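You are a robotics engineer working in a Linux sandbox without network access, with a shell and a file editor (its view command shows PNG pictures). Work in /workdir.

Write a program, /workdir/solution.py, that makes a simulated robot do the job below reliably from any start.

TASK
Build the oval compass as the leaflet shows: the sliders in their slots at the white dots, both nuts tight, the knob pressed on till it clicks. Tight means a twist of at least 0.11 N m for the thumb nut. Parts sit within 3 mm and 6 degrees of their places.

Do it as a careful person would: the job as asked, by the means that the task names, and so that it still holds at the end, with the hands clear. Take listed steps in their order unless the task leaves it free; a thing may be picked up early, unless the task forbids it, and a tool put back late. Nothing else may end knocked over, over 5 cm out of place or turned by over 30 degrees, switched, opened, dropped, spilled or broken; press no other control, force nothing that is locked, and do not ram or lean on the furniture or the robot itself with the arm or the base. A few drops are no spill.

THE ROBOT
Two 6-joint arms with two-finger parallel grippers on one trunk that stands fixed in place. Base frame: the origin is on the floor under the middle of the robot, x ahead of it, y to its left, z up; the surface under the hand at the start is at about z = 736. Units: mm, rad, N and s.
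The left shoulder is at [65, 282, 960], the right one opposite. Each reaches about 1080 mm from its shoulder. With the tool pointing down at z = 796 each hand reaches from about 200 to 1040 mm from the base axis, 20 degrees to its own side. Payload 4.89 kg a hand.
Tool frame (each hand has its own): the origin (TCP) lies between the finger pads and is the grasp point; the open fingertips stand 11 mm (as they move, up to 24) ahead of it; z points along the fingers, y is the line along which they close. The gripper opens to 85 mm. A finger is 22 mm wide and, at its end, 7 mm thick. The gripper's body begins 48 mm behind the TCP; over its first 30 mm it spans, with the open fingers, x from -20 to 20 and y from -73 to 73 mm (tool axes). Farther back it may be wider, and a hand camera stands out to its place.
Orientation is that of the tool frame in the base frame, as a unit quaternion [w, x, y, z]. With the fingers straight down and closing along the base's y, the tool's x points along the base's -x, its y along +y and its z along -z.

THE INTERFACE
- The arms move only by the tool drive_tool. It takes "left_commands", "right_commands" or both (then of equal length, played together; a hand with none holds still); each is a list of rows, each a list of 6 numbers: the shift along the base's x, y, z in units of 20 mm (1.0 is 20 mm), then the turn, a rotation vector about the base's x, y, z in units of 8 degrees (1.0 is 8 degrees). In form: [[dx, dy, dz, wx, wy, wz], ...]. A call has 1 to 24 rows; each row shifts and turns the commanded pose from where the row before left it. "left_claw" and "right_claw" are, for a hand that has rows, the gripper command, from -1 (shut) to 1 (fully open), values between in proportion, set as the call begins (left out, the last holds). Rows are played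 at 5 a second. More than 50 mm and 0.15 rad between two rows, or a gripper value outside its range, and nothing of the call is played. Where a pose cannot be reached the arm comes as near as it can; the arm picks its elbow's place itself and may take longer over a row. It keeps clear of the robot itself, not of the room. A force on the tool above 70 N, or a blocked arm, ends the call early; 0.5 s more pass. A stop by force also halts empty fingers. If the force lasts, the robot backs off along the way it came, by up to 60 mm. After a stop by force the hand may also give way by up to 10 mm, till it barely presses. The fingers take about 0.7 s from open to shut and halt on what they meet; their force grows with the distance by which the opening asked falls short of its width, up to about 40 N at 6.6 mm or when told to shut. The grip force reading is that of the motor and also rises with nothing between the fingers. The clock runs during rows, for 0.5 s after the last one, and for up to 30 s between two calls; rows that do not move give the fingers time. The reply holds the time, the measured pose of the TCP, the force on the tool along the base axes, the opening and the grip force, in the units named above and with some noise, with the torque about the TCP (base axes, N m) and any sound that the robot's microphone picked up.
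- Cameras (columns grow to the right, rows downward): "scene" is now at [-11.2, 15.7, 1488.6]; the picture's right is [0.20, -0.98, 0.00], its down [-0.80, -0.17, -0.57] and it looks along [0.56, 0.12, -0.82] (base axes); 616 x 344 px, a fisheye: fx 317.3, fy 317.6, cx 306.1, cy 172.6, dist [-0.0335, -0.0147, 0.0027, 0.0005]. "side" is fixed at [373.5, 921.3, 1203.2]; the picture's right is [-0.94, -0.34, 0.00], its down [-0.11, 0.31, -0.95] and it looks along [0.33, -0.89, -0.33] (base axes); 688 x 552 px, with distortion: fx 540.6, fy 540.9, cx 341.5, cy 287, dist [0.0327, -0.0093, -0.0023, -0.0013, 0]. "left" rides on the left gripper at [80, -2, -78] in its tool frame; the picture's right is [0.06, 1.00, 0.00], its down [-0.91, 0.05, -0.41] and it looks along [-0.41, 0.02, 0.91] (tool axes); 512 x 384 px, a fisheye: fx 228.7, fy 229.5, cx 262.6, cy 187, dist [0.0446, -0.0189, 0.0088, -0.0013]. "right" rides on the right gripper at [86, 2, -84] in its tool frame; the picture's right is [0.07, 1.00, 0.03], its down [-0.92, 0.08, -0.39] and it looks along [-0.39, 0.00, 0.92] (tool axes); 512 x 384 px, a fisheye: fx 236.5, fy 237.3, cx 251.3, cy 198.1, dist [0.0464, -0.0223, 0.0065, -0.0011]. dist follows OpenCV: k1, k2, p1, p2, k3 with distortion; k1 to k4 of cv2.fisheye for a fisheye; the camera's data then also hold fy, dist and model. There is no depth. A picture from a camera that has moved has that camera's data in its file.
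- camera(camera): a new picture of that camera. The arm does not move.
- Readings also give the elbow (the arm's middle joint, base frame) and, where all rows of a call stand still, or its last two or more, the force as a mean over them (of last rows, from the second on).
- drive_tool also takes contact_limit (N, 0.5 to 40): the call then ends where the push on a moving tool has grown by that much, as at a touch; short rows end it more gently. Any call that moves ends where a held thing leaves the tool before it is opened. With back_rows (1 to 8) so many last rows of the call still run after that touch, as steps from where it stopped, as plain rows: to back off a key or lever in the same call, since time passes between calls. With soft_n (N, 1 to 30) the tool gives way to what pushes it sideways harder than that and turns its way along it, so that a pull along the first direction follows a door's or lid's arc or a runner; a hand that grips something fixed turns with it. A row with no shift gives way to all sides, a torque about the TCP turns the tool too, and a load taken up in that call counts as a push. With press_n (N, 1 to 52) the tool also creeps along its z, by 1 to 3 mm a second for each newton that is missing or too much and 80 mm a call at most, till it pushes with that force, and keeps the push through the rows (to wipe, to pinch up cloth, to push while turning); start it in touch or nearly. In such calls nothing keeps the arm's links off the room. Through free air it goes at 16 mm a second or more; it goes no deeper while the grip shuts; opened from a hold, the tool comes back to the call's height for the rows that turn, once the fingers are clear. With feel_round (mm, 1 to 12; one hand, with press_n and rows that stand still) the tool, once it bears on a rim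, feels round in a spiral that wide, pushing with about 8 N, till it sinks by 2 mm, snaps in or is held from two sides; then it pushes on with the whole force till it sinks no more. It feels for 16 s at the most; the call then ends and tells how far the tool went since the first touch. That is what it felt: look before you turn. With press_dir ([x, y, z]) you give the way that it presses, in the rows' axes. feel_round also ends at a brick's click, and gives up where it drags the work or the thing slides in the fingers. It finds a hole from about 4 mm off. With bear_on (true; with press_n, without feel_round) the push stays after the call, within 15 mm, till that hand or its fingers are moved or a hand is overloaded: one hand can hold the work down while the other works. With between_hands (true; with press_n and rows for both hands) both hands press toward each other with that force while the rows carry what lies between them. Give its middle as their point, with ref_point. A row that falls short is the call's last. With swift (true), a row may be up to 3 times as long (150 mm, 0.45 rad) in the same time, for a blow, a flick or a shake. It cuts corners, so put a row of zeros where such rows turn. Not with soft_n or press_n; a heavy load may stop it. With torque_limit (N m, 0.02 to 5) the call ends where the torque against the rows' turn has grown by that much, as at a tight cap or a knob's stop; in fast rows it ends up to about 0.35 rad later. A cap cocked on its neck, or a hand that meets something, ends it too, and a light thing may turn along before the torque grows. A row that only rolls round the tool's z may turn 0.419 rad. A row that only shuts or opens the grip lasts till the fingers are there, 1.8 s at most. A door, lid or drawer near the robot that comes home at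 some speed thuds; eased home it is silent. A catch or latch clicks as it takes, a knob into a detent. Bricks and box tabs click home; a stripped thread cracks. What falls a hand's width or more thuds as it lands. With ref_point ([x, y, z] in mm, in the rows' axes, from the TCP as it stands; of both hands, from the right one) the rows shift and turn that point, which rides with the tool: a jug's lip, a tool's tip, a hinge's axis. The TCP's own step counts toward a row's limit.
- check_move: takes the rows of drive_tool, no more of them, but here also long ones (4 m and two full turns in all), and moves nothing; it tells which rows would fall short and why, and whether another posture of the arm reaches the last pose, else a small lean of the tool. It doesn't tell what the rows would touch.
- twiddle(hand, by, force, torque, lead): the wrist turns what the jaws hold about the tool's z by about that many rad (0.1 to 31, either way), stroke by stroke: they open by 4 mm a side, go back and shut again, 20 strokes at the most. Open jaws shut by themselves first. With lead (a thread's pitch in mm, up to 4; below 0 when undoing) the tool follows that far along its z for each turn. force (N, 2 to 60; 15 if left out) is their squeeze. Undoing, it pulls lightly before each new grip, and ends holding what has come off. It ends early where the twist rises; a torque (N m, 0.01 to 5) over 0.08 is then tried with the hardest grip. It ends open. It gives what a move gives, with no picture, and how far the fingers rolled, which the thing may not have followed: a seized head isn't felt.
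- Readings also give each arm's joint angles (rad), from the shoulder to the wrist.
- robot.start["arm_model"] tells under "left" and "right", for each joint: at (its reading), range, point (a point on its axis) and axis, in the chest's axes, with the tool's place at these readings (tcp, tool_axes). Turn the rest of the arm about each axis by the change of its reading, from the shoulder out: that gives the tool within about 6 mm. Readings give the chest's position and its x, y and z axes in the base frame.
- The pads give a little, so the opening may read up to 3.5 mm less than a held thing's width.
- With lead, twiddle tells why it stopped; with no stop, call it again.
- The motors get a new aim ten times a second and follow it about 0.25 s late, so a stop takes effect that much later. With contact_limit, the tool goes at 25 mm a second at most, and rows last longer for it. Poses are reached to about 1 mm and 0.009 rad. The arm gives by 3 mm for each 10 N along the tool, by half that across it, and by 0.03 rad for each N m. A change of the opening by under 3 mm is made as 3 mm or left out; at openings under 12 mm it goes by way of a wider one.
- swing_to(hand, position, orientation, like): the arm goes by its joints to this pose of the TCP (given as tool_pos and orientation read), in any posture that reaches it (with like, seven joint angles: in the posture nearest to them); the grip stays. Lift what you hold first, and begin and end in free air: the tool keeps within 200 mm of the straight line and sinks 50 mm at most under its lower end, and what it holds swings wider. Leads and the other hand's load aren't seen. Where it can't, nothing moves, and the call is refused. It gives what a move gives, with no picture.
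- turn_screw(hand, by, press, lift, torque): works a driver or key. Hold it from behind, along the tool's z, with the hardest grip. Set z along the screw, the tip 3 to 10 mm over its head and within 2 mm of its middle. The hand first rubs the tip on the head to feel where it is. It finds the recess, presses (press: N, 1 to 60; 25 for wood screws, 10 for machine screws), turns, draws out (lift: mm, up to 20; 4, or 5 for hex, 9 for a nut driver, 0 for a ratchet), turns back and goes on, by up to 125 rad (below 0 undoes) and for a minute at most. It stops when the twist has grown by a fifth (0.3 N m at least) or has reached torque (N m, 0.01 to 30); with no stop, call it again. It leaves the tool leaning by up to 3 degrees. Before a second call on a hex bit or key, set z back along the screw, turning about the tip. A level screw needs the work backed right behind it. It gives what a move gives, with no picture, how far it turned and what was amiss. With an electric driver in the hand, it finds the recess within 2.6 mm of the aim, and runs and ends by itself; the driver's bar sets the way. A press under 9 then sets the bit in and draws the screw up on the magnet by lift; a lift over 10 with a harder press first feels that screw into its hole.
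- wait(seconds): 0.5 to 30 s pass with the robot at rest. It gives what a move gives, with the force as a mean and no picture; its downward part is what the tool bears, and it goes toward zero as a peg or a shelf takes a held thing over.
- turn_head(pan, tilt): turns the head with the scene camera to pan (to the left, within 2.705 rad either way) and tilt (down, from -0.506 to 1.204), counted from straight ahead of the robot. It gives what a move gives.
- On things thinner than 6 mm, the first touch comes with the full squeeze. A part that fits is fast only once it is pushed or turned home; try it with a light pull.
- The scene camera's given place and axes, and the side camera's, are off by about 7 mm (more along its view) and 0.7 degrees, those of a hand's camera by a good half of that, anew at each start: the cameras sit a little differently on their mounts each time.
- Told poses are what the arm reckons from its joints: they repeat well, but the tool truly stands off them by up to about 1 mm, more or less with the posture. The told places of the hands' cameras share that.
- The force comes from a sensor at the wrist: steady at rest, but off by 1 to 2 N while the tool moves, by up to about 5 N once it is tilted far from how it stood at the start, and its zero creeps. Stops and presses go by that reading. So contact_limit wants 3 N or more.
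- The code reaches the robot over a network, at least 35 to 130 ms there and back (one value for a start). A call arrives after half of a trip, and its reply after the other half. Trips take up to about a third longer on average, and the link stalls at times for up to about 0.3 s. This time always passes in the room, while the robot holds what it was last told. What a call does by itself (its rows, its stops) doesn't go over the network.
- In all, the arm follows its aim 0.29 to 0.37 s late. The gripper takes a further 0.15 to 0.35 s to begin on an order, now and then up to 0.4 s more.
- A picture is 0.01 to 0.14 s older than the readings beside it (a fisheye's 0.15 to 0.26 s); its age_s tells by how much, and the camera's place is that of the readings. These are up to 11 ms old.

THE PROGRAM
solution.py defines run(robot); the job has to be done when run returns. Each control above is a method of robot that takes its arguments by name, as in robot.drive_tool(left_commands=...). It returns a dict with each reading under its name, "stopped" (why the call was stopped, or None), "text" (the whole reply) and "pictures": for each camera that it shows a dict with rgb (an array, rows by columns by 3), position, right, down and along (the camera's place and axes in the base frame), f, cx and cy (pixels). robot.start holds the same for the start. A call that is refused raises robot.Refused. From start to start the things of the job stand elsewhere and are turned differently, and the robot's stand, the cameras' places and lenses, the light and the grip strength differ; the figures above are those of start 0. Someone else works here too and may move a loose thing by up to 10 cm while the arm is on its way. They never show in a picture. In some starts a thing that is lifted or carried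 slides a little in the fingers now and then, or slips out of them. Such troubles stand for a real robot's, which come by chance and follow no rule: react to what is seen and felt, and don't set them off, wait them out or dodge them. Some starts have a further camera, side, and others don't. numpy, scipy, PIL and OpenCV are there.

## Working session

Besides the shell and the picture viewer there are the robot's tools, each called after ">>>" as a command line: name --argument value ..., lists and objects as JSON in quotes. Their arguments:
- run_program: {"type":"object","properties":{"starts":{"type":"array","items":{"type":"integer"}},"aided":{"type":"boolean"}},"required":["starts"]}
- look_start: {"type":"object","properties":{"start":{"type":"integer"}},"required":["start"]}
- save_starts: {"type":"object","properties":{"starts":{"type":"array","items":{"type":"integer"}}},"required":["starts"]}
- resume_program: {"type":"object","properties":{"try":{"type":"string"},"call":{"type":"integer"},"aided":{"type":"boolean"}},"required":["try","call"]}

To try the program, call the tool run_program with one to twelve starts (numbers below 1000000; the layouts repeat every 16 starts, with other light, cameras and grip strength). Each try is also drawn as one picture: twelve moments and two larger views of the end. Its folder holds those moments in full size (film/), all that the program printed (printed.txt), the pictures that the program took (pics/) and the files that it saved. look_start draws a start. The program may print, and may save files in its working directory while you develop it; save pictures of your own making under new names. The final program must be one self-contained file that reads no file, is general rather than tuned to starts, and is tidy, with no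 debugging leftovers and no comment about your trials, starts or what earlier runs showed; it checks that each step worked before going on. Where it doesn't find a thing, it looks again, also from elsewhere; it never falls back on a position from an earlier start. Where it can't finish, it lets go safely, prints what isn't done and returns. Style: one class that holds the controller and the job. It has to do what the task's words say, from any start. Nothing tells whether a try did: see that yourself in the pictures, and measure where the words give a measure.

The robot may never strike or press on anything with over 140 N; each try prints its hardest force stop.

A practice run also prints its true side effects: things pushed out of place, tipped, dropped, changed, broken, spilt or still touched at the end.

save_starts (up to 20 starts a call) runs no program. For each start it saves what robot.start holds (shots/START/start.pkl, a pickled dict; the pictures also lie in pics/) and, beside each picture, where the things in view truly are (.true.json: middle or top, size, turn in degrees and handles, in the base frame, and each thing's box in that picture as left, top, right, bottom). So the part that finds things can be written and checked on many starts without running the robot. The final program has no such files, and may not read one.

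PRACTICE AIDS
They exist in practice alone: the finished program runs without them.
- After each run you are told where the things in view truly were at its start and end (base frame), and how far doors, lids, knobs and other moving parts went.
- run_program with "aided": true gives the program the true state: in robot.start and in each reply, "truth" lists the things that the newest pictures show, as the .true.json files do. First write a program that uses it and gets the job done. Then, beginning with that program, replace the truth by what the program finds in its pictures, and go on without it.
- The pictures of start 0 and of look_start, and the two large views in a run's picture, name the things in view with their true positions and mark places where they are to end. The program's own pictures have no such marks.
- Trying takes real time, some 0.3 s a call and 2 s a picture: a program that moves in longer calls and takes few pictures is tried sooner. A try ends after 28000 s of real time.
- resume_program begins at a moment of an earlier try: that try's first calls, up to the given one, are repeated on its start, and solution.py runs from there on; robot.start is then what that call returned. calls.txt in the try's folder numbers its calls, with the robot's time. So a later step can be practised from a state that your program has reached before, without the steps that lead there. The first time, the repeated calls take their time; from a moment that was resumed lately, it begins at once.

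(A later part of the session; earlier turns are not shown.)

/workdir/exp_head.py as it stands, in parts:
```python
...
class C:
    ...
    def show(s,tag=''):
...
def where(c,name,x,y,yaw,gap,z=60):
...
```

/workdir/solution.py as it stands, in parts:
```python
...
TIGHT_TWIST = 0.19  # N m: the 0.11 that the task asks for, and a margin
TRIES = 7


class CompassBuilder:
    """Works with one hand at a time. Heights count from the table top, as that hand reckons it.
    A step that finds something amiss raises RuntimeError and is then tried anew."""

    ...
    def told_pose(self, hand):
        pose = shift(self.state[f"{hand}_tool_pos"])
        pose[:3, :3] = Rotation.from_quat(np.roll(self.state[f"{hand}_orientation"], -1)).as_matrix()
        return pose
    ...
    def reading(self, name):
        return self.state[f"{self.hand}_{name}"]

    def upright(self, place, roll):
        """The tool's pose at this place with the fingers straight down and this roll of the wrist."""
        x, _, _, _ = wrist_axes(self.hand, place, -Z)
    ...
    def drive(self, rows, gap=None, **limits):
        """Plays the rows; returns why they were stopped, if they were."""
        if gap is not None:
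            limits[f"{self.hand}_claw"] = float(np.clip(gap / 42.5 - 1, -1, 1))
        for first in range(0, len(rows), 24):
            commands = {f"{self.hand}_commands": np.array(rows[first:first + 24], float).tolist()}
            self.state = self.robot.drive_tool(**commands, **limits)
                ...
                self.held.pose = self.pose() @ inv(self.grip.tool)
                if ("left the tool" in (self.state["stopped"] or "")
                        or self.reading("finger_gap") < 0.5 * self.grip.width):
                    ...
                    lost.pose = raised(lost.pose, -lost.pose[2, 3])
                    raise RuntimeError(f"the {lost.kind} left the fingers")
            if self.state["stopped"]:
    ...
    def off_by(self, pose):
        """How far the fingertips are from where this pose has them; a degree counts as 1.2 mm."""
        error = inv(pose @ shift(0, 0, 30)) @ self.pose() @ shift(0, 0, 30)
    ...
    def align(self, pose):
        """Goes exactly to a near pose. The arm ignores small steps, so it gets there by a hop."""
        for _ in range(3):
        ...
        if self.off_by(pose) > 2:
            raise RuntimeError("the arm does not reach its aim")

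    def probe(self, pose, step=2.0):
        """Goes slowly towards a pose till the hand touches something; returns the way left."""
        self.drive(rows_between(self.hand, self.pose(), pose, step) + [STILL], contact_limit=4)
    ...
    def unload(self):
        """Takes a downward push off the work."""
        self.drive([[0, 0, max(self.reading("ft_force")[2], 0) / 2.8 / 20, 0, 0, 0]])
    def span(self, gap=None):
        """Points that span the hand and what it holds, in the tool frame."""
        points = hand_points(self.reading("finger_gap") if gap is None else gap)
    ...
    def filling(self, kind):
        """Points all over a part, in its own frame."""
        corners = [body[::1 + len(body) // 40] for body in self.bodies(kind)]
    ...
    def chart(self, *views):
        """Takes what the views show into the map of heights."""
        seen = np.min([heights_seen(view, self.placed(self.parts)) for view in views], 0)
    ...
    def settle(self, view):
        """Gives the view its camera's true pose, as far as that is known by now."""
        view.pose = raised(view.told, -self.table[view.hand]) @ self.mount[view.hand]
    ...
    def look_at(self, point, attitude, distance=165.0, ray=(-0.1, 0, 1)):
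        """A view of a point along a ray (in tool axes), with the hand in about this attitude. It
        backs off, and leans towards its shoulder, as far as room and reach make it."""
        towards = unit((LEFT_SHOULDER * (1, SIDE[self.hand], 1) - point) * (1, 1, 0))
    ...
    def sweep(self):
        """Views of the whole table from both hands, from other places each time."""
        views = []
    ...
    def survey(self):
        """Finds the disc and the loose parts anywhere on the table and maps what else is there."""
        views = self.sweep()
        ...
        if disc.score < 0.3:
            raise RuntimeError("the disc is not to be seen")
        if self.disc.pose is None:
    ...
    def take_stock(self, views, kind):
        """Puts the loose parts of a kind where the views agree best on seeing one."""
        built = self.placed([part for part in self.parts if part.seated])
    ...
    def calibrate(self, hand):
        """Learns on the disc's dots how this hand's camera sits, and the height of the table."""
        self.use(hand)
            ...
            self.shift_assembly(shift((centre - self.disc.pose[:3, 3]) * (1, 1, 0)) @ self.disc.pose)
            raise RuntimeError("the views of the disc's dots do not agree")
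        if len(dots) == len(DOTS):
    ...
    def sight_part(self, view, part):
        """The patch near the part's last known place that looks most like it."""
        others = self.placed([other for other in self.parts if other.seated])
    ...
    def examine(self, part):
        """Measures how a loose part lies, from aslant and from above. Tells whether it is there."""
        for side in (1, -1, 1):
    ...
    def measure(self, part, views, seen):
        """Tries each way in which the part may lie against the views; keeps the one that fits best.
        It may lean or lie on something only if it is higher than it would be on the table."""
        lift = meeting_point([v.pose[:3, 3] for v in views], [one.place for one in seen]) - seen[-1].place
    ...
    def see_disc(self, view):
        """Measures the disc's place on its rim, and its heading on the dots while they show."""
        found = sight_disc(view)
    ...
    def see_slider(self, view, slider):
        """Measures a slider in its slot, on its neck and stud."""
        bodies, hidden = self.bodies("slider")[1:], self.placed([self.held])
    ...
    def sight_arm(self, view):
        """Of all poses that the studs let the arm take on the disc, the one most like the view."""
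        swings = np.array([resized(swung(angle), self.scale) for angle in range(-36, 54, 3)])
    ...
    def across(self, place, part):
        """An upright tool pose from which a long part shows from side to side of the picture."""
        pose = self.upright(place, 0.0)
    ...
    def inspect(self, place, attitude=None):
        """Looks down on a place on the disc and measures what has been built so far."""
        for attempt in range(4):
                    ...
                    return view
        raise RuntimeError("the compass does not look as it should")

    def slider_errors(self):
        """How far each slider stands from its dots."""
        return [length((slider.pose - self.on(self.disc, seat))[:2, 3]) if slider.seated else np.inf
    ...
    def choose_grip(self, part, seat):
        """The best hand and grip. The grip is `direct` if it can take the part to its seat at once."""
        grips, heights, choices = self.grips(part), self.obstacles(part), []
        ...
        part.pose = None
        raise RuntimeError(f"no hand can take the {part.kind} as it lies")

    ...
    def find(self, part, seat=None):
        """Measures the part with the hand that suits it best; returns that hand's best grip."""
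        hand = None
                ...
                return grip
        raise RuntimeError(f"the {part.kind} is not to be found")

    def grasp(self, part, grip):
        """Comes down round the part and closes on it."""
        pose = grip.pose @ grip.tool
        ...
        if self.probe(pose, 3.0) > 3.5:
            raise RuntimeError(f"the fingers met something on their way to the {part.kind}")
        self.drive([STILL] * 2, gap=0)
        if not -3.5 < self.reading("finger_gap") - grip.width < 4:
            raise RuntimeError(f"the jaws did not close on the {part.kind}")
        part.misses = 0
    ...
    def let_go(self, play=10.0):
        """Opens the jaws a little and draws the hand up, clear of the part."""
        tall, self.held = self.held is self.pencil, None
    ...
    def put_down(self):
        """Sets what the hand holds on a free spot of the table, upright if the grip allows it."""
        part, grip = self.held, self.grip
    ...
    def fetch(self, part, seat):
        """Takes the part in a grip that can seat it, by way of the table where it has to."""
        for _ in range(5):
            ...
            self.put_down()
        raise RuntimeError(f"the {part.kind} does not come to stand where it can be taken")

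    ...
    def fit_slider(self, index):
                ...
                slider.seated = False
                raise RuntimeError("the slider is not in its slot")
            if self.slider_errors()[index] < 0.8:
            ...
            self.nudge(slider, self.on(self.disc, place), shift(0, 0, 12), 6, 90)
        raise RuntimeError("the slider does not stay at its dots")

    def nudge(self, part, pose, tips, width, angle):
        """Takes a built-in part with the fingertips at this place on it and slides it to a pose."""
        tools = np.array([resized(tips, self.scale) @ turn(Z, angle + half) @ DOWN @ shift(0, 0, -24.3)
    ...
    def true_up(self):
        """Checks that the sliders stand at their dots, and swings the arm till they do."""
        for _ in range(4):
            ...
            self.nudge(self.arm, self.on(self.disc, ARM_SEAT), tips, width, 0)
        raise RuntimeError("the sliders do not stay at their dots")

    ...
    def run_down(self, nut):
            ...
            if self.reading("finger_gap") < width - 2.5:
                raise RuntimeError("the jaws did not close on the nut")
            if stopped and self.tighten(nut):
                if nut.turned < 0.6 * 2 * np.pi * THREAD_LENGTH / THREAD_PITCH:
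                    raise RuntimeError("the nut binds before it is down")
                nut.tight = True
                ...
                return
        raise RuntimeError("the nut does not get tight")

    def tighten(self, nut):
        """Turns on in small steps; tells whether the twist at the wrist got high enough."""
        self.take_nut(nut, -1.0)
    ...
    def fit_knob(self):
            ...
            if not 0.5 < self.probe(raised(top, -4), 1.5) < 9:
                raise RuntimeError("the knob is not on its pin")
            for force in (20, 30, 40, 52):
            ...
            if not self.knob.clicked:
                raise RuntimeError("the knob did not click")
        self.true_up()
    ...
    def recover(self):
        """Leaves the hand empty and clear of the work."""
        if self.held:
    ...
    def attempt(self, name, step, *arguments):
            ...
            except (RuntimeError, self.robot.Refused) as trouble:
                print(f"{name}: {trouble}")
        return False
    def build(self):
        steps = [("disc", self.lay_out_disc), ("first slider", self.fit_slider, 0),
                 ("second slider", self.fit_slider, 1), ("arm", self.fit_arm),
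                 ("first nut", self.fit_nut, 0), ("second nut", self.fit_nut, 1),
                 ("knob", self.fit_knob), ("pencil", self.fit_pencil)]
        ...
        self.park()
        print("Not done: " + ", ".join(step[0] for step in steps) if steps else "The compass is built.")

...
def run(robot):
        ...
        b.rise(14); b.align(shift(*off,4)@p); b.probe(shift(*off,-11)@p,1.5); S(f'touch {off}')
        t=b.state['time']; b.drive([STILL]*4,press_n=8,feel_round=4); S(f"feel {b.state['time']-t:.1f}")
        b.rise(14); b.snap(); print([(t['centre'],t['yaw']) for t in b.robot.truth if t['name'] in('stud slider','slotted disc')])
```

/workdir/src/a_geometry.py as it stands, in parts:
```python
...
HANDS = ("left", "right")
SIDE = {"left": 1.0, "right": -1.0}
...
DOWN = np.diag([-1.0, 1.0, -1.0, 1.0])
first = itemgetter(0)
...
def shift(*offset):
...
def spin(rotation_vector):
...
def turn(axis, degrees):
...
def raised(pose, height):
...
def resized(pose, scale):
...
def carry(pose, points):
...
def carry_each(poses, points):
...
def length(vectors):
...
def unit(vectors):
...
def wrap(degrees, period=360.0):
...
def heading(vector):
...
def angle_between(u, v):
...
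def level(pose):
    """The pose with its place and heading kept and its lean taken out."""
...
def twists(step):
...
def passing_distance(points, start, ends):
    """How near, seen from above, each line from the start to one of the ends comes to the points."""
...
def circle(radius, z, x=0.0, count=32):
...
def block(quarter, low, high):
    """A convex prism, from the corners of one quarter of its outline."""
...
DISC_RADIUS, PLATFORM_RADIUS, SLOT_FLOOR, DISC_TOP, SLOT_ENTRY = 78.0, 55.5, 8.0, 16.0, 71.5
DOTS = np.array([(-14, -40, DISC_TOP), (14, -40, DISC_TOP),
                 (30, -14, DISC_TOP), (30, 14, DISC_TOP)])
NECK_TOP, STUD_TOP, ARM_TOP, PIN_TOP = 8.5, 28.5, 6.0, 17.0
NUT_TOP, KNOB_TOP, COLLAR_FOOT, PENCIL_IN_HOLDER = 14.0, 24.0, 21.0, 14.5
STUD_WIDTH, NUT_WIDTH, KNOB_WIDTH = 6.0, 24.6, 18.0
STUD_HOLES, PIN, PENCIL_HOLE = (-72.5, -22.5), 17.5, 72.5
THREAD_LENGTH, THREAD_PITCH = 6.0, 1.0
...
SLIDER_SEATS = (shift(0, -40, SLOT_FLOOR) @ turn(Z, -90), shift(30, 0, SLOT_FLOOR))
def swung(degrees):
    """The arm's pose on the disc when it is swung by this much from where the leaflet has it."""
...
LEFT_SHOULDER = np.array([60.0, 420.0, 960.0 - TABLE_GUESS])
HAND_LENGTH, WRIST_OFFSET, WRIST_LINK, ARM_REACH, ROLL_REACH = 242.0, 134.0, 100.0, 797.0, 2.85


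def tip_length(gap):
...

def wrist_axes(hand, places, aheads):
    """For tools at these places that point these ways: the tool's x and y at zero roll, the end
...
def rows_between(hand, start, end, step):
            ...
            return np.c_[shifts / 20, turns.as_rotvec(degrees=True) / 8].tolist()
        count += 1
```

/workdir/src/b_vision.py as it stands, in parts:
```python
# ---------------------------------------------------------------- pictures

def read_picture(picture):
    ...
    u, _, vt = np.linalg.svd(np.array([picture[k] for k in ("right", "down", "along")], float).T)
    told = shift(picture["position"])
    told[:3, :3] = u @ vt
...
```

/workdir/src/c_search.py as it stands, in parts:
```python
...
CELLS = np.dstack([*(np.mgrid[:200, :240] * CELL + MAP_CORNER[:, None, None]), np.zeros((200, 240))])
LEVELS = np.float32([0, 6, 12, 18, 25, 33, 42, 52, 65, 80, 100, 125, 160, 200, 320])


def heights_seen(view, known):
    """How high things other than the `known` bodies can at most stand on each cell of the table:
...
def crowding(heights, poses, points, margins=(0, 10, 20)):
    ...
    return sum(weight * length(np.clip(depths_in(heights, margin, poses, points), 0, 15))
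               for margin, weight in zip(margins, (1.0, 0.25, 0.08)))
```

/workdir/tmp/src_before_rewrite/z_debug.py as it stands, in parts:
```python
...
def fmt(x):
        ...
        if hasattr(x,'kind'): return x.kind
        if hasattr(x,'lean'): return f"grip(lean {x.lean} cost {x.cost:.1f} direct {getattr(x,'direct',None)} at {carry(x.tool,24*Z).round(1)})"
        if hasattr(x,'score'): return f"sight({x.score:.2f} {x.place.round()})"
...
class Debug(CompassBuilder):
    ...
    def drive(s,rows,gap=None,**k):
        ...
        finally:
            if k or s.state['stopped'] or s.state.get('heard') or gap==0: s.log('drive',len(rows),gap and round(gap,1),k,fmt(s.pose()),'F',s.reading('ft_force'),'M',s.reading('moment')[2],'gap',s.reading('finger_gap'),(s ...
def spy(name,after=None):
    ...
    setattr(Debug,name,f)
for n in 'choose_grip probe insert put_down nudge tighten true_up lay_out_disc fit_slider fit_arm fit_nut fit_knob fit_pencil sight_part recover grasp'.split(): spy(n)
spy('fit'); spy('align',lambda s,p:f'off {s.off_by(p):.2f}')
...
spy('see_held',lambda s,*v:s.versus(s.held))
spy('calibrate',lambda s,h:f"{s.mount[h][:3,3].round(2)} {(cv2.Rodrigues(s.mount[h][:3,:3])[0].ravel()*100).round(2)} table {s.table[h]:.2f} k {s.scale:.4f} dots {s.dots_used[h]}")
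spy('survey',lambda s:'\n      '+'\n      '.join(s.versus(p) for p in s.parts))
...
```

```bash
cd /workdir && cat > tmp/e.py <<'E'
exec(open('tmp/ed.py').read())
redef('c_search.py','detour','''
def detour(hand, heights, margin, poses):
    """A straight way, bent so that it passes over less of what stands on the table."""
    shares = np.linspace(0, 1, len(poses))
    aside = unit(np.cross(Z, (poses[-1] - poses[0])[:3, 3]))
    bends = np.array([np.interp(shares, (0, peak, 1), (0, size, 0))[:, None] * aside
                      for peak in (0.2, 0.5, 0.8) for size in range(-150, 151, 15)])
    ways = np.tile(poses, (len(bends), 1, 1, 1))
    ways[..., :3, 3] += bends
    toil = 8 + tops(heights, margin, ways[..., :3, 3]) + 500 * ~in_reach(hand, ways)
    return ways[np.argmin(toil.mean(1) * length(np.diff(ways[..., :3, 3], axis=1)).sum(1))]
''')
E
python tmp/e.py
cat > src/d_job.py <<'E'

# ---------------------------------------------------------------- the robot at work

STILL = [0.0] * 6
LEANS = (0, 12, -12, 22, -22, 30, -30, 60, -60, 68, -68, 90, -90, 115, -115, 150, -150, 180)
SPOTS = np.array([shift(x, y, 0) for x in range(430, 781, 25) for y in range(-300, 301, 25)])
TIGHT_TWIST = 0.19  # N m: the 0.11 that the task asks for, and a margin
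TRIES = 7


class CompassBuilder:
    """Works with one hand at a time. Heights count from the table top, as that hand reckons it.
    A step that finds something amiss raises RuntimeError and is then tried anew."""

    def __init__(self, robot):
        self.robot, self.state, self.hand = robot, robot.start, HANDS[0]
        self.table = dict.fromkeys(HANDS, TABLE_GUESS)
        self.mount = dict.fromkeys(HANDS, np.eye(4))
        self.eye = {hand: carry(inv(self.told_pose(hand)), robot.start["pictures"][hand]["position"])
                    for hand in HANDS}
        self.table_tint, self.calibrated = {}, set()
        self.scale, self.surveys, self.look_alikes = 1.0, 0, []
        self.heights = np.zeros(CELLS.shape[:2], np.float32)
        self.parts = [SimpleNamespace(kind=kind, pose=None, seated=False, fast=False, misses=0)
                      for kind in ("disc", "slider", "slider", "arm", "nut", "nut", "knob", "pencil")]
        self.disc, self.arm, self.knob, self.pencil = (self.parts[i] for i in (0, 3, 6, 7))
        self.sliders, self.nuts = self.parts[1:3], self.parts[4:6]
        self.held = self.grip = self.work_place = None
        self.clicked = self.retrying = False
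        self.chance = np.random.default_rng(0)

    # ------------------------------------------------------------ moving

    def told_pose(self, hand):
        pose = shift(self.state[f"{hand}_tool_pos"])
        pose[:3, :3] = Rotation.from_quat(np.roll(self.state[f"{hand}_orientation"], -1)).as_matrix()
        return pose

    def pose(self):
        return raised(self.told_pose(self.hand), -self.table[self.hand])

    def reading(self, name):
        return self.state[f"{self.hand}_{name}"]

    def upright(self, place, roll=0.0):
        """The tool's pose at this place with the fingers straight down and this roll of the wrist."""
        x, _, _, _ = wrist_axes(self.hand, place, -Z)
        return shift(place) @ turn(Z, heading(-x) - np.degrees(roll)) @ DOWN

    def drive(self, rows, gap=None, **limits):
        """Plays the rows; returns why they were stopped, if they were."""
        if gap is not None:
            limits[f"{self.hand}_claw"] = float(np.clip(gap / 42.5 - 1, -1, 1))
        for start in range(0, len(rows), 24):
            commands = {f"{self.hand}_commands": np.array(rows[start:start + 24], float).tolist()}
            self.state = self.robot.drive_tool(**commands, **limits)
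            self.clicked |= any(sound in str(self.state.get("heard")) for sound in ("snap", "click"))
            if self.held:
                self.held.pose = self.pose() @ inv(self.grip.tool)
                if ("left the tool" in (self.state["stopped"] or "")
                        or self.reading("finger_gap") < 0.5 * self.grip.width):
                    lost, self.held = self.held, None
                    lost.pose = level(raised(lost.pose, -lost.pose[2, 3]))
                    raise RuntimeError(f"the {lost.kind} left the fingers")
            if self.state["stopped"]:
                return self.state["stopped"]
        return None

    def move(self, *poses, step=40.0, **settings):
        """Moves along these poses, with a halt at each sharp corner."""
        rows = []
        for start, end in zip((self.pose(),) + poses, poses):
            leg = rows_between(self.hand, start, end, step)
            if rows and angle_between(np.array(rows[-1][:3]), np.array(leg[0][:3])) > 50:
                rows.append(STILL)
            rows += leg
        stopped = self.drive(rows + [STILL] * 2, **settings)
        if stopped:
            raise RuntimeError(f"a move ended early: {stopped}")

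    def off_by(self, pose):
        """How far the fingertips are from where this pose has them; a degree counts as 1.2 mm."""
        error = inv(pose @ shift(0, 0, 30)) @ self.pose() @ shift(0, 0, 30)
        return max(length(error[:3, 3]), 70 * Rotation.from_matrix(error[:3, :3]).magnitude())

    def align(self, pose):
        """Goes exactly to a near pose. The arm ignores small steps, so it gets there by a hop."""
        for _ in range(3):
            if self.off_by(pose) > 0.45:
                self.move(raised(pose, 4) @ turn(Z, 1.6), pose)
        if self.off_by(pose) > 2:
            raise RuntimeError("the arm does not reach its aim")

    def probe(self, pose, step=2.0):
        """Goes slowly towards a pose till the hand touches something; returns the way left."""
        self.drive(rows_between(self.hand, self.pose(), pose, step) + [STILL], contact_limit=4)
        return length(pose[:3, 3] - self.pose()[:3, 3])

    def rise(self, height, step=12.0):
        self.move(raised(self.pose(), height), step=step)

    def unload(self):
        """Takes a downward push off the work."""
        self.drive([[0, 0, max(self.reading("ft_force")[2], 0) / STIFFNESS / 20, 0, 0, 0]])

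    def span(self, gap=None):
        """Points that span the hand and what it holds, in the tool frame."""
        points = hand_points(self.reading("finger_gap") if gap is None else gap)
        if self.held:
            points = np.vstack([points, carry(inv(self.grip.tool), self.filling(self.held.kind))])
        return points

    def lift_needed(self, poses, gap):
        """By how much each of these poses must rise for the hand and its load to have room."""
        depths = depths_in(self.obstacles(self.held), 10, poses, self.span(gap)).max(1)
        return depths + (10 if self.held else 20)

    def travel(self, pose, gap=None):
        """Goes to a pose from above, over what stands on the way. A load is kept near the table."""
        start, step = self.pose(), 15.0 if self.held else 35.0
        poses = way(self.hand, start, pose, 4 * len(rows_between(self.hand, start, pose, step)))
        if self.held:
            poses = detour(self.hand, self.obstacles(self.held), 80 if self.held is self.arm else 25, poses)
        lifts = np.maximum(self.lift_needed(poses, gap), -np.inf if self.held else 0)
        lifts[[0, -1]] = np.maximum(lifts[[0, -1]], 0)
        levels = ndimage.maximum_filter1d(poses[:, 2, 3] + lifts, 11)[::4]
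        stops, marks = poses[::4], np.arange(len(levels))
        stops[:, 2, 3] = np.max(levels - 0.8 * step * np.abs(marks - marks[:, None]), axis=1)
        self.move(*stops, pose, gap=gap, step=1.35 * step)

    def park(self):
        rest = shift(440, 540 * SIDE[self.hand], 280) @ DOWN
        if self.off_by(rest) > 10:
            self.travel(rest, gap=30)

    def use(self, hand):
        if hand != self.hand:
            self.park()
            self.hand = hand

    def hand_for(self, place):
        """The hand at work, if it reaches this place; else the nearer one."""
        return max(HANDS, key=lambda hand: (hand in self.calibrated,
                                            hand == self.hand and reaches_down(hand, place),
                                            SIDE[hand] * place[1]))

    # ------------------------------------------------------------ what is where

    def bodies(self, kind, pose=np.eye(4)):
        return [carry(pose, body * self.scale) for body in BODIES[kind]]

    def placed(self, parts):
        return [body for part in parts if part and part.pose is not None
                for body in self.bodies(part.kind, part.pose)]

    def built_in(self, kind):
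        return self.placed([part for part in self.parts if part.seated and part.kind == kind])

    def filling(self, kind):
        """Points all over a part, in its own frame."""
        corners = [body[::1 + len(body) // 40] for body in self.bodies(kind)]
        return np.vstack([c.mean(0) + (c - c.mean(0)) * (share, share, 1) for c in corners
                          for share in np.linspace(1, 0, 2 + int(np.ptp(c[:, 0]) / 30))])

    def middle(self, part):
        return carry(part.pose, middle_of(part.kind) * self.scale)

    def on(self, part, place):
        """A place given on a part of scale 1, as a level pose over the table."""
        return level(part.pose @ resized(place, self.scale))

    def obstacles(self, *left_out):
        return with_bodies(self.heights, self.placed(
            [part for part in self.parts if all(part is not other for other in left_out)]))

    def chart(self, *views):
        """Takes what the views show into the map of heights."""
        seen = heights_seen(views, self.placed(self.parts))
        below = ((length(CELLS[..., :2] - views[-1].pose[:2, 3]) < 120)
                 & (sample(grow(views[-1].clear, -6), project(views[-1], CELLS)) > 0.5))
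        self.heights = np.minimum(seen, np.maximum(self.heights, LOOSE_HEIGHT * below))

    def shift_assembly(self, disc_pose):
        motion = disc_pose @ inv(self.disc.pose)
        for part in self.parts:
            if part.seated or part is self.disc:
                part.pose = motion @ part.pose

    # ------------------------------------------------------------ looking round

    def settle(self, view):
        """Gives the view its camera's true pose, as far as that is known by now."""
        view.pose = raised(view.told, -self.table[view.hand]) @ self.mount[view.hand]
        return view

    def snap(self):
        view = read_picture(self.robot.camera(camera=self.hand)["pictures"][self.hand])
        view.hand = self.hand
        self.settle(view)
        pixels = np.dstack(np.mgrid[:view.rgb.shape[0], :view.rgb.shape[1]][::-1])
        gripper = [carry(self.pose(), body) for body in gripper_bodies(self.reading("finger_gap"))]
        view.clear = ((length(pixels - view.centre) < 1.08 * view.focal[0])
                      & ~grow(draw(view, gripper), 2 if self.hand in self.calibrated else 10))
        view.clear[[0, -1]] = view.clear[:, [0, -1]] = False
        if self.hand not in self.table_tint:
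            beneath = length(at_height(view, pixels, 0) - (650, view.pose[1, 3], 0)) < 190
            self.table_tint[self.hand] = np.median(view.tint[view.clear & beneath], 0)
        sort_colours(view, self.table_tint[self.hand])
        return view

    def look_at(self, point, attitude, distance, ray=(-0.1, 0, 1)):
        """A view of a point along a ray (in tool axes), with the hand in about this attitude. It
        backs off, and leans towards its shoulder, as far as room and reach make it."""
        towards = unit((LEFT_SHOULDER * (1, SIDE[self.hand], 1) - point) * (X + Y))
        choices = [(lean, more) for lean in range(0, 50, 4) for more in range(0, 160, 15)]
        poses = np.array([shift(point) @ turn(np.cross(Z, towards), lean) @ resized(attitude, 0)
                          @ shift(-self.eye[self.hand] - (distance + more) * unit(np.array(ray)))
                          for lean, more in choices])
        gap = None if self.held else 30
        costs = np.dot(choices, (1, 0.25)) + 5 * np.maximum(self.lift_needed(poses, gap), 0)
        self.travel(poses[np.argmin(costs + 1e4 * ~in_reach(self.hand, poses, 0))], gap)
        return self.snap()

    def sweep(self):
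        """Views of the whole table from both hands, from other places each time."""
        views = []
        for hand in sorted(HANDS, key=lambda other: other != self.hand):
            self.use(hand)
            for x, y, lean in ((570, 60, 0), (780, 70, 20), (780, 270, 20), (600, 270, 0)):
                dx, dy, yaw = self.chance.uniform(-40, 40, 3) * min(self.surveys, 1)
                place = shift(x + dx, (y + dy) * SIDE[hand], 230)
                self.travel(place @ turn(Z, yaw) @ turn(Y, -lean) @ DOWN, gap=5)
                views.append(self.snap())
        self.surveys += 1
        return views

    def survey(self):
        """Finds the disc and the loose parts anywhere on the table and maps what else is there."""
        views = self.sweep()
        disc = max(map(sight_disc, views), key=lambda found: found.score)
        if disc.score < 0.3:
            raise RuntimeError("the disc is not to be seen")
        if not self.calibrated:
            self.scale = disc.scale
            self.disc.pose = self.work_place = shift(disc.place)
        self.shift_assembly(shift(disc.place - self.disc.pose[:3, 3]) @ self.disc.pose)
        disc_as_seen = self.placed([self.disc])
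        if not self.calibrated:
            self.heights = heights_seen(views, disc_as_seen)
            self.calibrate(HANDS[int(disc.place[1] < 0)])
        views = [self.settle(view) for view in views]
        for kind in AREA:
            self.take_stock(views, kind)
        self.heights = heights_seen(views, disc_as_seen + self.placed(self.parts[1:]))

    def take_stock(self, views, kind):
        """Puts the loose parts of a kind where the views agree best on seeing one."""
        found = [sightings(view, kind, self.scale, self.built_in(kind)) for view in views]
        near, taken = 45 if kind == "arm" else 18, []

        def support(one):
            votes = [max([other.score ** 3 for other in seen if length(other.place - one.place) < near],
                         default=0) for seen in found]
            letdowns = [other == kind and length((one.place - place)[:2]) < 24
                        for other, place in self.look_alikes]
            return (one.score + sum(votes)) * 0.5 ** sum(letdowns)

        for part in (part for part in self.parts if part.kind == kind and not part.seated):
            free = [one for seen in found for one in seen if one.score > 0.4
                    and all(length((one.place - place)[:2]) > 24 for place in taken)]
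            part.pose = max(free, key=support).pose if free else None
            taken += [self.middle(part)] if free else []

    def calibrate(self, hand):
        """Learns on the disc's dots how this hand's camera sits, and the height of the table."""
        self.use(hand)
        centre, views = self.middle(self.disc), []
        for i in range(9):
            attitude = turn(carry(turn(Z, 137 * i), X), 20) @ self.upright(centre, 0.5 * i - 2)
            ray = (0.22 * np.cos(2.1 * i) - 0.15, 0.4 * np.sin(2.1 * i), 1)
            views.append(self.look_at(centre, attitude, 180 + 20 * (i % 3), ray))
            found = sight_disc(views[-1])
            centre = found.place if found.score > 0.3 else centre
        self.shift_assembly(shift((centre - self.disc.pose[:3, 3]) * (X + Y)) @ self.disc.pose)
        mount, dots, agreement = fit_mount(views)
        if len(dots) == 0 or agreement < 0.7:
            raise RuntimeError("the views of the disc's dots do not agree")
        if len(dots) == len(DOTS):
            self.scale = np.sqrt(dots.var(0).sum() / DOTS.var(0).sum())
        self.mount[hand] = mount
        for other in {hand, *(set(HANDS) - self.calibrated)}:
            self.table[other] = dots[:, 2].mean() - DISC_TOP * self.scale
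        rims = [sight_disc(self.settle(view)) for view in views]
        if len(dots) != len(DOTS) and not self.calibrated:
            self.scale = np.median([found.scale for found in rims if found.score > 0.2] + [self.scale])
        self.calibrated.add(hand)
        self.see_disc(views[-1])

    # ------------------------------------------------------------ measuring loose parts

    def fit(self, views, kind, pose, slack, **options):
        holes = [hole * self.scale for hole in HOLES.get(kind, ())]
        return fit_pose(views, shape(kind, self.scale), pose, slack, holes, **options)

    def sight_part(self, view, part):
        """The patch near the part's last known place that looks most like it."""
        place = self.middle(part)
        found = [one for one in sightings(view, part.kind, self.scale, self.built_in(part.kind))
                 if one.score > 0.4 and length(one.place - place) < 170]
        return max(found, key=lambda one: one.score - length(one.place - place) / 300, default=None)

    def across(self, place, part):
        """An upright tool pose from which a long part shows from side to side of the picture."""
        pose = self.upright(place)
        return pose @ turn(-Z, wrap(heading(part.pose[:3, 0]) - heading(pose[:3, 1]), 180))

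    def examine(self, part):
        """Measures how a loose part lies, from aslant and from above. Tells whether it is there."""
        for side, roll in ((1, 0.0), (-1, -0.5), (1, 1.0)):
            views, seen = [], []
            for slant, distance in ((0.25 * side, 215), (0, 175 if part is self.arm else 150)):
                place = self.middle(part)
                attitude = self.across(place, part) if part is self.arm else self.upright(place, roll)
                views.append(self.look_at(place, attitude @ spin(slant * X), distance, (-0.05, -slant, 1)))
                seen.append(self.sight_part(views[-1], part))
                part.pose = seen[-1].pose if seen[-1] else part.pose
            if not any(seen) and side < 0:
                break
            if all(seen) and self.measure(part, views, seen):
                self.chart(*views)
                return True
        return False

    def measure(self, part, views, seen):
        """Tries each way in which the part may lie against the views; keeps the one that fits best.
        It may lean or lie on something only if it is higher than it would be on the table."""
        def merit(fit):
            bore = sum(bore_evidence(view, fit[0], self.scale) for view in views if part is self.knob)
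            return fit[1] + 0.05 * (fit[0][2, 2] > 0.9) + 0.5 * bore

        place, middle = seen[-1].place, middle_of(part.kind) * self.scale
        lift = meeting_point([view.pose[:3, 3] for view in views], [one.place for one in seen])
        half_turn = shift(place) @ turn(Z, 180) @ shift(-place)
        guesses = seen[-1].guesses + [half_turn @ pose for pose in seen[-1].guesses
                                      if part is self.arm or abs(pose[2, 2]) < 0.9]
        fits = [self.fit(views, part.kind, guess, (6, 6, 0.1, 0, 0, 12)) for guess in guesses]
        if max(match for _, match in fits) < (0.95 if part is self.arm else 0.65):
            for guess in guesses:
                pose, match = self.fit(views, part.kind, shift(lift - carry(guess, middle)) @ guess,
                                       (6, 6, 6, 15, 15, 12), reaches=(9, 6, 4, 3, 2, 2))
                if (carry(pose, middle) - carry(guess, middle))[2] > 2.5:
                    fits.append((pose, match - 0.05))
        pose, match = max(fits, key=merit)
        part.pose = pose if match > 0.45 else part.pose
        return match > 0.45

    def see_held(self, view):
        """Measures how the part sits between the fingers."""
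        part = self.held
        slack = (2, 1, 0.7, 0, 1.5 if part.kind in ("nut", "knob") else 6, 15 if part.kind == "slider" else 0.5)
        pose, match = self.fit([view], part.kind, part.pose, slack, pivot=self.pose() @ shift(0, 0, 20),
                               reaches=(10, 7, 4, 2, 2))
        if match > 0.6:
            part.pose, self.grip.tool = pose, inv(pose) @ self.pose()
        elif not self.retrying:
            raise RuntimeError(f"the {part.kind} does not sit in the fingers as it was taken")

    # ------------------------------------------------------------ measuring the compass

    def see_disc(self, view):
        """Measures the disc's place on its rim, and its heading on the dots while they show."""
        found = sight_disc(view)
        if found.score < 0.2:
            return False
        self.shift_assembly(shift(found.place - self.disc.pose[:3, 3]) @ self.disc.pose)
        pose, match = self.fit([view], "disc", self.disc.pose, (5, 5, 0, 0, 0, 0),
                               hidden=self.placed([self.held, self.arm]))
        dots = at_height(view, sight_dots(view, pose[:3, 3]), DISC_TOP * self.scale)
        self.shift_assembly(pose if self.arm.seated else fit_dots(pose, dots, self.scale))
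        return match > 0.4

    def see_slider(self, view, slider, seat):
        """Measures a slider in its slot, on its neck and stud."""
        offsets = np.arange(-44, 45, 2)
        poses = np.array([self.on(self.disc, seat @ shift(x, 0, 0)) for x in offsets])
        necks = carry_each(poses, block([(12, 2), (6, 2)], NECK_TOP, NECK_TOP) * self.scale)
        votes = sample(view.masks["slider"][0], project(view, necks)).mean(1)
        guess = poses[np.argmax(votes - 1e-3 * np.abs(offsets))]
        slider.pose, match = fit_pose([view], self.bodies("slider")[1:], guess, (5, 0.5, 0, 0, 0, 1),
                                      pivot=guess)
        return match > 0.45

    def sight_arm(self, view):
        """Of all poses that the studs let the arm take on the disc, the one most like the view."""
        def count(kind, points):
            pixels = project(view, carry_each(poses, self.scale * np.array(points)))
            return sample(view.masks[kind][0] & view.clear, pixels).sum(1)

        swings = np.array([resized(swung(angle), self.scale) for angle in range(-36, 54, 3)])
        poses = (self.disc.pose @ twists(3)[:, None] @ swings).reshape(-1, 4, 4)
        votes = (count("arm", [(x, y, ARM_TOP) for x in range(-82, 83, 4) for y in (-8, 8)])
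                 - count("arm", along_loop(block([(88, 14)], ARM_TOP, ARM_TOP)[[0, 2, 6, 4]], 4)[0]))
        for nut, x in zip(self.nuts, STUD_HOLES):
            votes += nut.fast * count("nut", circle(10, ARM_TOP + NUT_TOP, x, 16))
        return poses[np.argmax(votes - 0.1 * length((poses - self.arm.pose)[:, :3, 3]))]

    def see_arm(self, view):
        """Measures the arm on its studs, and with it the parts that it carries and links. Its free
        end may droop a little."""
        riders = [(part, inv(self.arm.pose) @ part.pose) for part in self.parts[4:] if part.seated]
        guess, hidden = self.sight_arm(view), self.placed([self.held])
        covers = [body for part, mount in riders for body in self.bodies(part.kind, guess @ mount)]
        holes = [] if self.pencil.seated else [HOLES["arm"][-1] * self.scale]
        pose, match = fit_pose([view], self.bodies("arm"), guess, (6, 6, 0.3, 0, 2, 6), holes, hidden + covers,
                               (9, 6, 4, 3, 2), guess @ shift(STUD_HOLES[1] * self.scale, 0, 0))
        if match < 0.4:
            return False
        self.arm.pose = pose
        for part, mount in riders:
            part.pose = level(pose @ mount)
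        studs = [self.on(self.arm, shift(x, 0, 0)) for x in STUD_HOLES]
        for i, nut in enumerate(self.nuts):
            if nut.seated:
                pose, match = self.fit([view], "nut", nut.pose, (3, 3, 0, 0, 0, 0), hidden=hidden)
                if match > 0.5 and length((pose - studs[i])[:2, 3]) < 4:
                    studs[i] = nut.pose = pose
        spokes = [(stud - self.disc.pose)[:3, 3] for stud in studs]
        self.disc.pose = shift(self.disc.pose[:3, 3]) @ turn(Z, heading(np.cross(Z, spokes[0]) + spokes[1]))
        for slider, seat, stud in zip(self.sliders, SLIDER_SEATS, studs):
            slider.pose = self.on(self.disc, seat)
            slider.pose[:2, 3] = stud[:2, 3]
        return True

    def inspect(self, place, attitude=None):
        """Looks down on a place on the disc and measures what has been built so far."""
        for tries in range(4):
            point = self.on(self.disc, place)[:3, 3]
            if self.arm.seated or not self.held:
                attitude = self.across(point, self.arm) if self.arm.seated else self.upright(point)
                attitude = attitude @ turn(Z, self.chance.uniform(-30, 30) * (tries > 0 or self.retrying))
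            view = self.look_at(point, attitude, (145 if self.held else 165) + 30 * tries)
            if self.see_disc(view) and length(self.on(self.disc, place)[:3, 3] - point) < 20:
                if not self.arm.seated or self.see_arm(view):
                    return view
        raise RuntimeError("the compass does not look as it should")

    def check(self, place):
        """Inspects a place on the disc with a hand that can also work there."""
        self.use(self.hand_for(self.on(self.disc, place)[:3, 3]))
        return self.inspect(place)

    def confirm(self, part, place):
        """Checks that a part stands at its place on the arm."""
        for back in (35, 0):
            view = self.check(ARM_SEAT @ place @ shift(-back * np.sign(place[0, 3]), 0, 0))
            if self.fit([view], part.kind, part.pose, (2, 2, 1, 2, 2, 0))[1] > 0.5:
                return
        part.seated = False
        raise RuntimeError(f"the {part.kind} is not in its place")

    def slider_errors(self):
        """How far each slider stands from its dots."""
        return [length((slider.pose - self.on(self.disc, seat))[:2, 3]) if slider.seated else np.inf
                for slider, seat in zip(self.sliders, SLIDER_SEATS)]

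    # ------------------------------------------------------------ choosing grips and places

    def grips(self, part):
        """Every way to take the part as it lies, with the tool's pose in the part's frame. A grip
        from its underside can only lay it down; any other can stand it up."""
        poses = [part.pose @ turn(Z, twist) for twist in range(0, 180, SYMMETRY[part.kind])]
        if part is self.arm and abs(part.pose[2, 1]) > 0.1:
            cant = part.pose[2, 1]
            poses += [raised(part.pose @ spin(-np.arcsin(cant) * X), -11 * self.scale * abs(cant))]
        found = []
        for pose, hold, lean in itertools.product(poses, HOLDS[part.kind], LEANS):
            tips = shift(hold.point * self.scale) @ turn(Z, hold.angle) @ turn(Y, lean) @ DOWN
            stands = abs(lean) < 80
            rest = np.eye(4) if stands else resized(RESTS[part.kind][:2][-1], self.scale)
            frames = (pose @ tips, rest @ tips)
            if any(frame[2, 2] > -0.3 or abs(frame[2, 1]) > 0.4 for frame in frames):
                continue
            width = hold.width * self.scale
            floors = (1.2, max(hold.floor * self.scale, 1.0) if stands else 1.0)
            depth = min(hold.depth, *((frame[2, 3] - floor - np.abs(frame[2, :2]) @ (11, width / 2 + 12))
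                                      / -frame[2, 2] for frame, floor in zip(frames, floors)))
            tool = tips @ shift(0, 0, depth - tip_length(width))
            if depth + 11 * abs(np.sin(np.radians(lean))) > 2 and clears_table(np.array([pose, rest]) @ tool):
                found.append(SimpleNamespace(
                    pose=pose, tool=tool, rest=rest, stands=stands, width=width, gap=width + hold.play,
                    true=stands if part is self.pencil else lean == 0 and part.pose[2, 2] > 0.997,
                    cost=hold.cost + 0.5 * (hold.depth - depth) + 40 * abs(frames[0][2, 1]) + 10 * (lean != 0)
                    + 0.15 * abs(lean) + (0 if stands else 120 if abs(pose[2, 2]) < 0.5 else 60)))
        return found

    def choose_grip(self, part, seat):
        """The best hand and grip. The grip is `direct` if it can take the part to its seat at once."""
        grips, heights, choices = self.grips(part), self.obstacles(part), []
        seats = None if seat is None else seat @ twists(SYMMETRY[part.kind])
        for hand in HANDS if grips else ():
            costs = effort(hand, heights, np.array([grip.pose @ grip.tool for grip in grips]), grips[0].gap)
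            costs += 6 * (hand != self.hand) + 30 * (hand not in self.calibrated)
            for cost, grip in zip(costs + self.chance.uniform(0, 8 * part.misses, len(grips)), grips):
                if cost < np.inf:
                    direct = seat is not None and grip.true and in_reach(hand, seats @ grip.tool).any()
                    choices.append((cost + grip.cost + 50 * (not direct), hand, grip, direct))
        if not choices:
            part.pose = part.pose if part is self.disc else None
            raise RuntimeError(f"no hand can take the {part.kind} as it lies")
        _, hand, grip, direct = min(choices, key=first)
        grip.direct = direct
        return hand, grip

    def best_twist(self, seat):
        """Of the turns with which the held part fills its seat, the one that suits the hand best."""
        choices = twists(SYMMETRY[self.held.kind])
        heights = self.obstacles(self.held, self.disc, self.arm, *self.sliders)
        return choices[effort(self.hand, heights, seat @ choices @ self.grip.tool, self.grip.gap).argmin()]

    def free_spot(self):
        """The best pose in which to put the held part down: clear of all else and of the compass."""
        part, grip = self.held, self.grip
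        yaws = range(0, 360, 30) if grip.stands else np.array([150, 180, 210]) - heading(grip.rest[:3, 2])
        poses = (SPOTS[:, None] @ np.array([turn(Z, yaw) @ grip.rest for yaw in yaws])).reshape(-1, 4, 4)
        heights = self.obstacles(part)
        lane = carry_each(np.array([self.disc.pose, self.work_place]), circle(DISC_RADIUS + 8, DISC_TOP) * self.scale)
        reserved = [np.vstack(lane)] + self.bodies("arm", self.work_place @ resized(ARM_SEAT, self.scale))
        costs = crowding(with_bodies(heights, reserved), np.diag([1, 1, 0, 1]) @ poses,
                         self.filling(part.kind)[::3], (15, 30, 50))
        costs += 0.02 * length((poses - part.pose)[:, :2, 3]) + 0.01 * length((poses - self.work_place)[:, :2, 3])
        costs += sum(8 * ~reaches_down(hand, poses[:, :3, 3] + 25 * X) for hand in HANDS)
        best = np.argsort(costs + 1e4 * ~in_reach(self.hand, poses @ grip.tool))[:300]
        return poses[best[np.argmin(costs[best] + effort(self.hand, heights, poses[best] @ grip.tool, grip.gap))]]

    def movable(self):
        """The parts that can be set aside, the arm first."""
        return [part for part in (self.arm, self.knob, *self.nuts, *self.sliders) if part.pose is not None]

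    def in_the_way(self, part, poses):
        """For each of these poses of the disc: whether a part hinders sliding it or building there."""
        points, centres = carry(part.pose, self.filling(part.kind)), poses[:, :3, 3]
        ends = (poses @ resized(ARM_SEAT @ shift(PENCIL_HOLE, 0, 0), self.scale))[:, :3, 3]
        return ((passing_distance(points, self.disc.pose[:3, 3], centres) < DISC_RADIUS * self.scale + 12)
                | (passing_distance(points, centres, ends) < 28))

    def best_work_place(self):
        """The disc's best pose for building: both hands must reach all of it, and there must be room
        on its way there, round it, round the arm's end and for the circling camera."""
        start = self.disc.pose
        poses = np.vstack([[start], *(SPOTS[:, None] @ resized(start, 0) @ twists(30))])
        heights = self.obstacles(self.disc, *self.movable())
        ground = np.vstack([circle(radius, 0, count=radius // 4) for radius in (20, 50, 80)]) * self.scale
        end = carry(ARM_SEAT, circle(20, 0, PENCIL_HOLE, 6)) * (X + Y) * self.scale
        costs = crowding(heights, poses, np.vstack([ground, end, circle(150, 100, count=24)]), (15, 30, 50))
        for share in np.linspace(0.2, 1, 5):
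            costs += 3 * crowding(heights, start + share * (poses - start) * (0, 0, 0, 1), ground, (0,))
        corners = carry_each(poses, np.vstack([circle(80, 0, count=8), end.mean(0)]))
        corners[1:] += 15 * X
        costs += sum(300 * ~reaches_down(hand, corners).all(1) for hand in HANDS)
        costs += sum(25 * self.in_the_way(part, poses) for part in self.movable())
        costs += 0.4 * np.maximum(np.abs(poses[:, 1, 3]) - 160, 0)
        costs[1:] += 20 + 0.03 * length((poses[1:] - start)[:, :3, 3]) + 3 * length((poses[1:] - start)[:, :3, 0])
        return poses[costs.argmin()]

    # ------------------------------------------------------------ picking and placing

    def find(self, part, seat=None):
        """Measures the part with the hand that suits it best; returns that hand's best grip."""
        hand = None
        for _ in range(5):
            if part.pose is None:
                self.survey()
                continue
            place = self.middle(part)
            hand = hand or self.hand_for(place)
            if hand not in self.calibrated:
                self.calibrate(hand)
            self.use(hand)
            if part is self.disc:
                self.chart(self.inspect(np.eye(4)))
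            elif not self.examine(part):
                self.look_alikes.append((part.kind, place))
                part.pose = hand = None
                continue
            hand, grip = self.choose_grip(part, seat)
            if hand == self.hand:
                return grip
        raise RuntimeError(f"the {part.kind} is not to be found")

    def grasp(self, part, grip):
        """Comes down round the part and closes on it."""
        pose = grip.pose @ grip.tool
        top = np.vstack(self.placed([part]))[:, 2].max()
        above = raised(pose, max(top + 12 - carry(pose, tip_length(grip.gap) * Z)[2], 22))
        part.misses += 1
        self.travel(above, grip.gap)
        if part is self.disc:
            self.align(above)
        if self.probe(pose, 3.0) > 3.5:
            raise RuntimeError(f"the fingers met something on their way to the {part.kind}")
        self.drive([STILL] * 2, gap=0)
        if not -3.5 < self.reading("finger_gap") - grip.width < 4:
            raise RuntimeError(f"the jaws did not close on the {part.kind}")
        part.misses = 0
        grip.tool = grip.tool @ shift((inv(pose) @ self.pose())[:3, 3] * (X + Z))

    def pick(self, part, grip):
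        self.grasp(part, grip)
        self.held, self.grip = part, grip
        self.rise({"disc": 2, "pencil": 32}.get(part.kind, 12), step=6.0)

    def let_go(self, play=10.0):
        """Opens the jaws a little and draws the hand up, clear of the part."""
        tall, self.held = self.held is self.pencil, None
        self.drive([STILL] * 2, gap=self.reading("finger_gap") + play)
        self.rise(55 if tall else 30)

    def put_down(self):
        """Sets what the hand holds on a free spot of the table, upright if the grip allows it."""
        part, grip, spot = self.held, self.grip, self.free_spot()
        self.travel(raised(spot @ grip.tool, 12))
        self.probe(raised(spot @ grip.tool, -6))
        self.let_go(grip.gap - grip.width)
        part.pose = spot

    def set_aside(self, part):
        """Moves a loose part to a free spot, if a closer look shows it in the way of the compass."""
        grip = self.find(part)
        if self.in_the_way(part, self.work_place[None])[0]:
            self.pick(part, grip)
            self.put_down()

    def fetch(self, part, seat):
        """Takes the part in a grip that can seat it, by way of the table where it has to."""
        for _ in range(5):
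            grip = self.find(part, seat)
            self.pick(part, grip)
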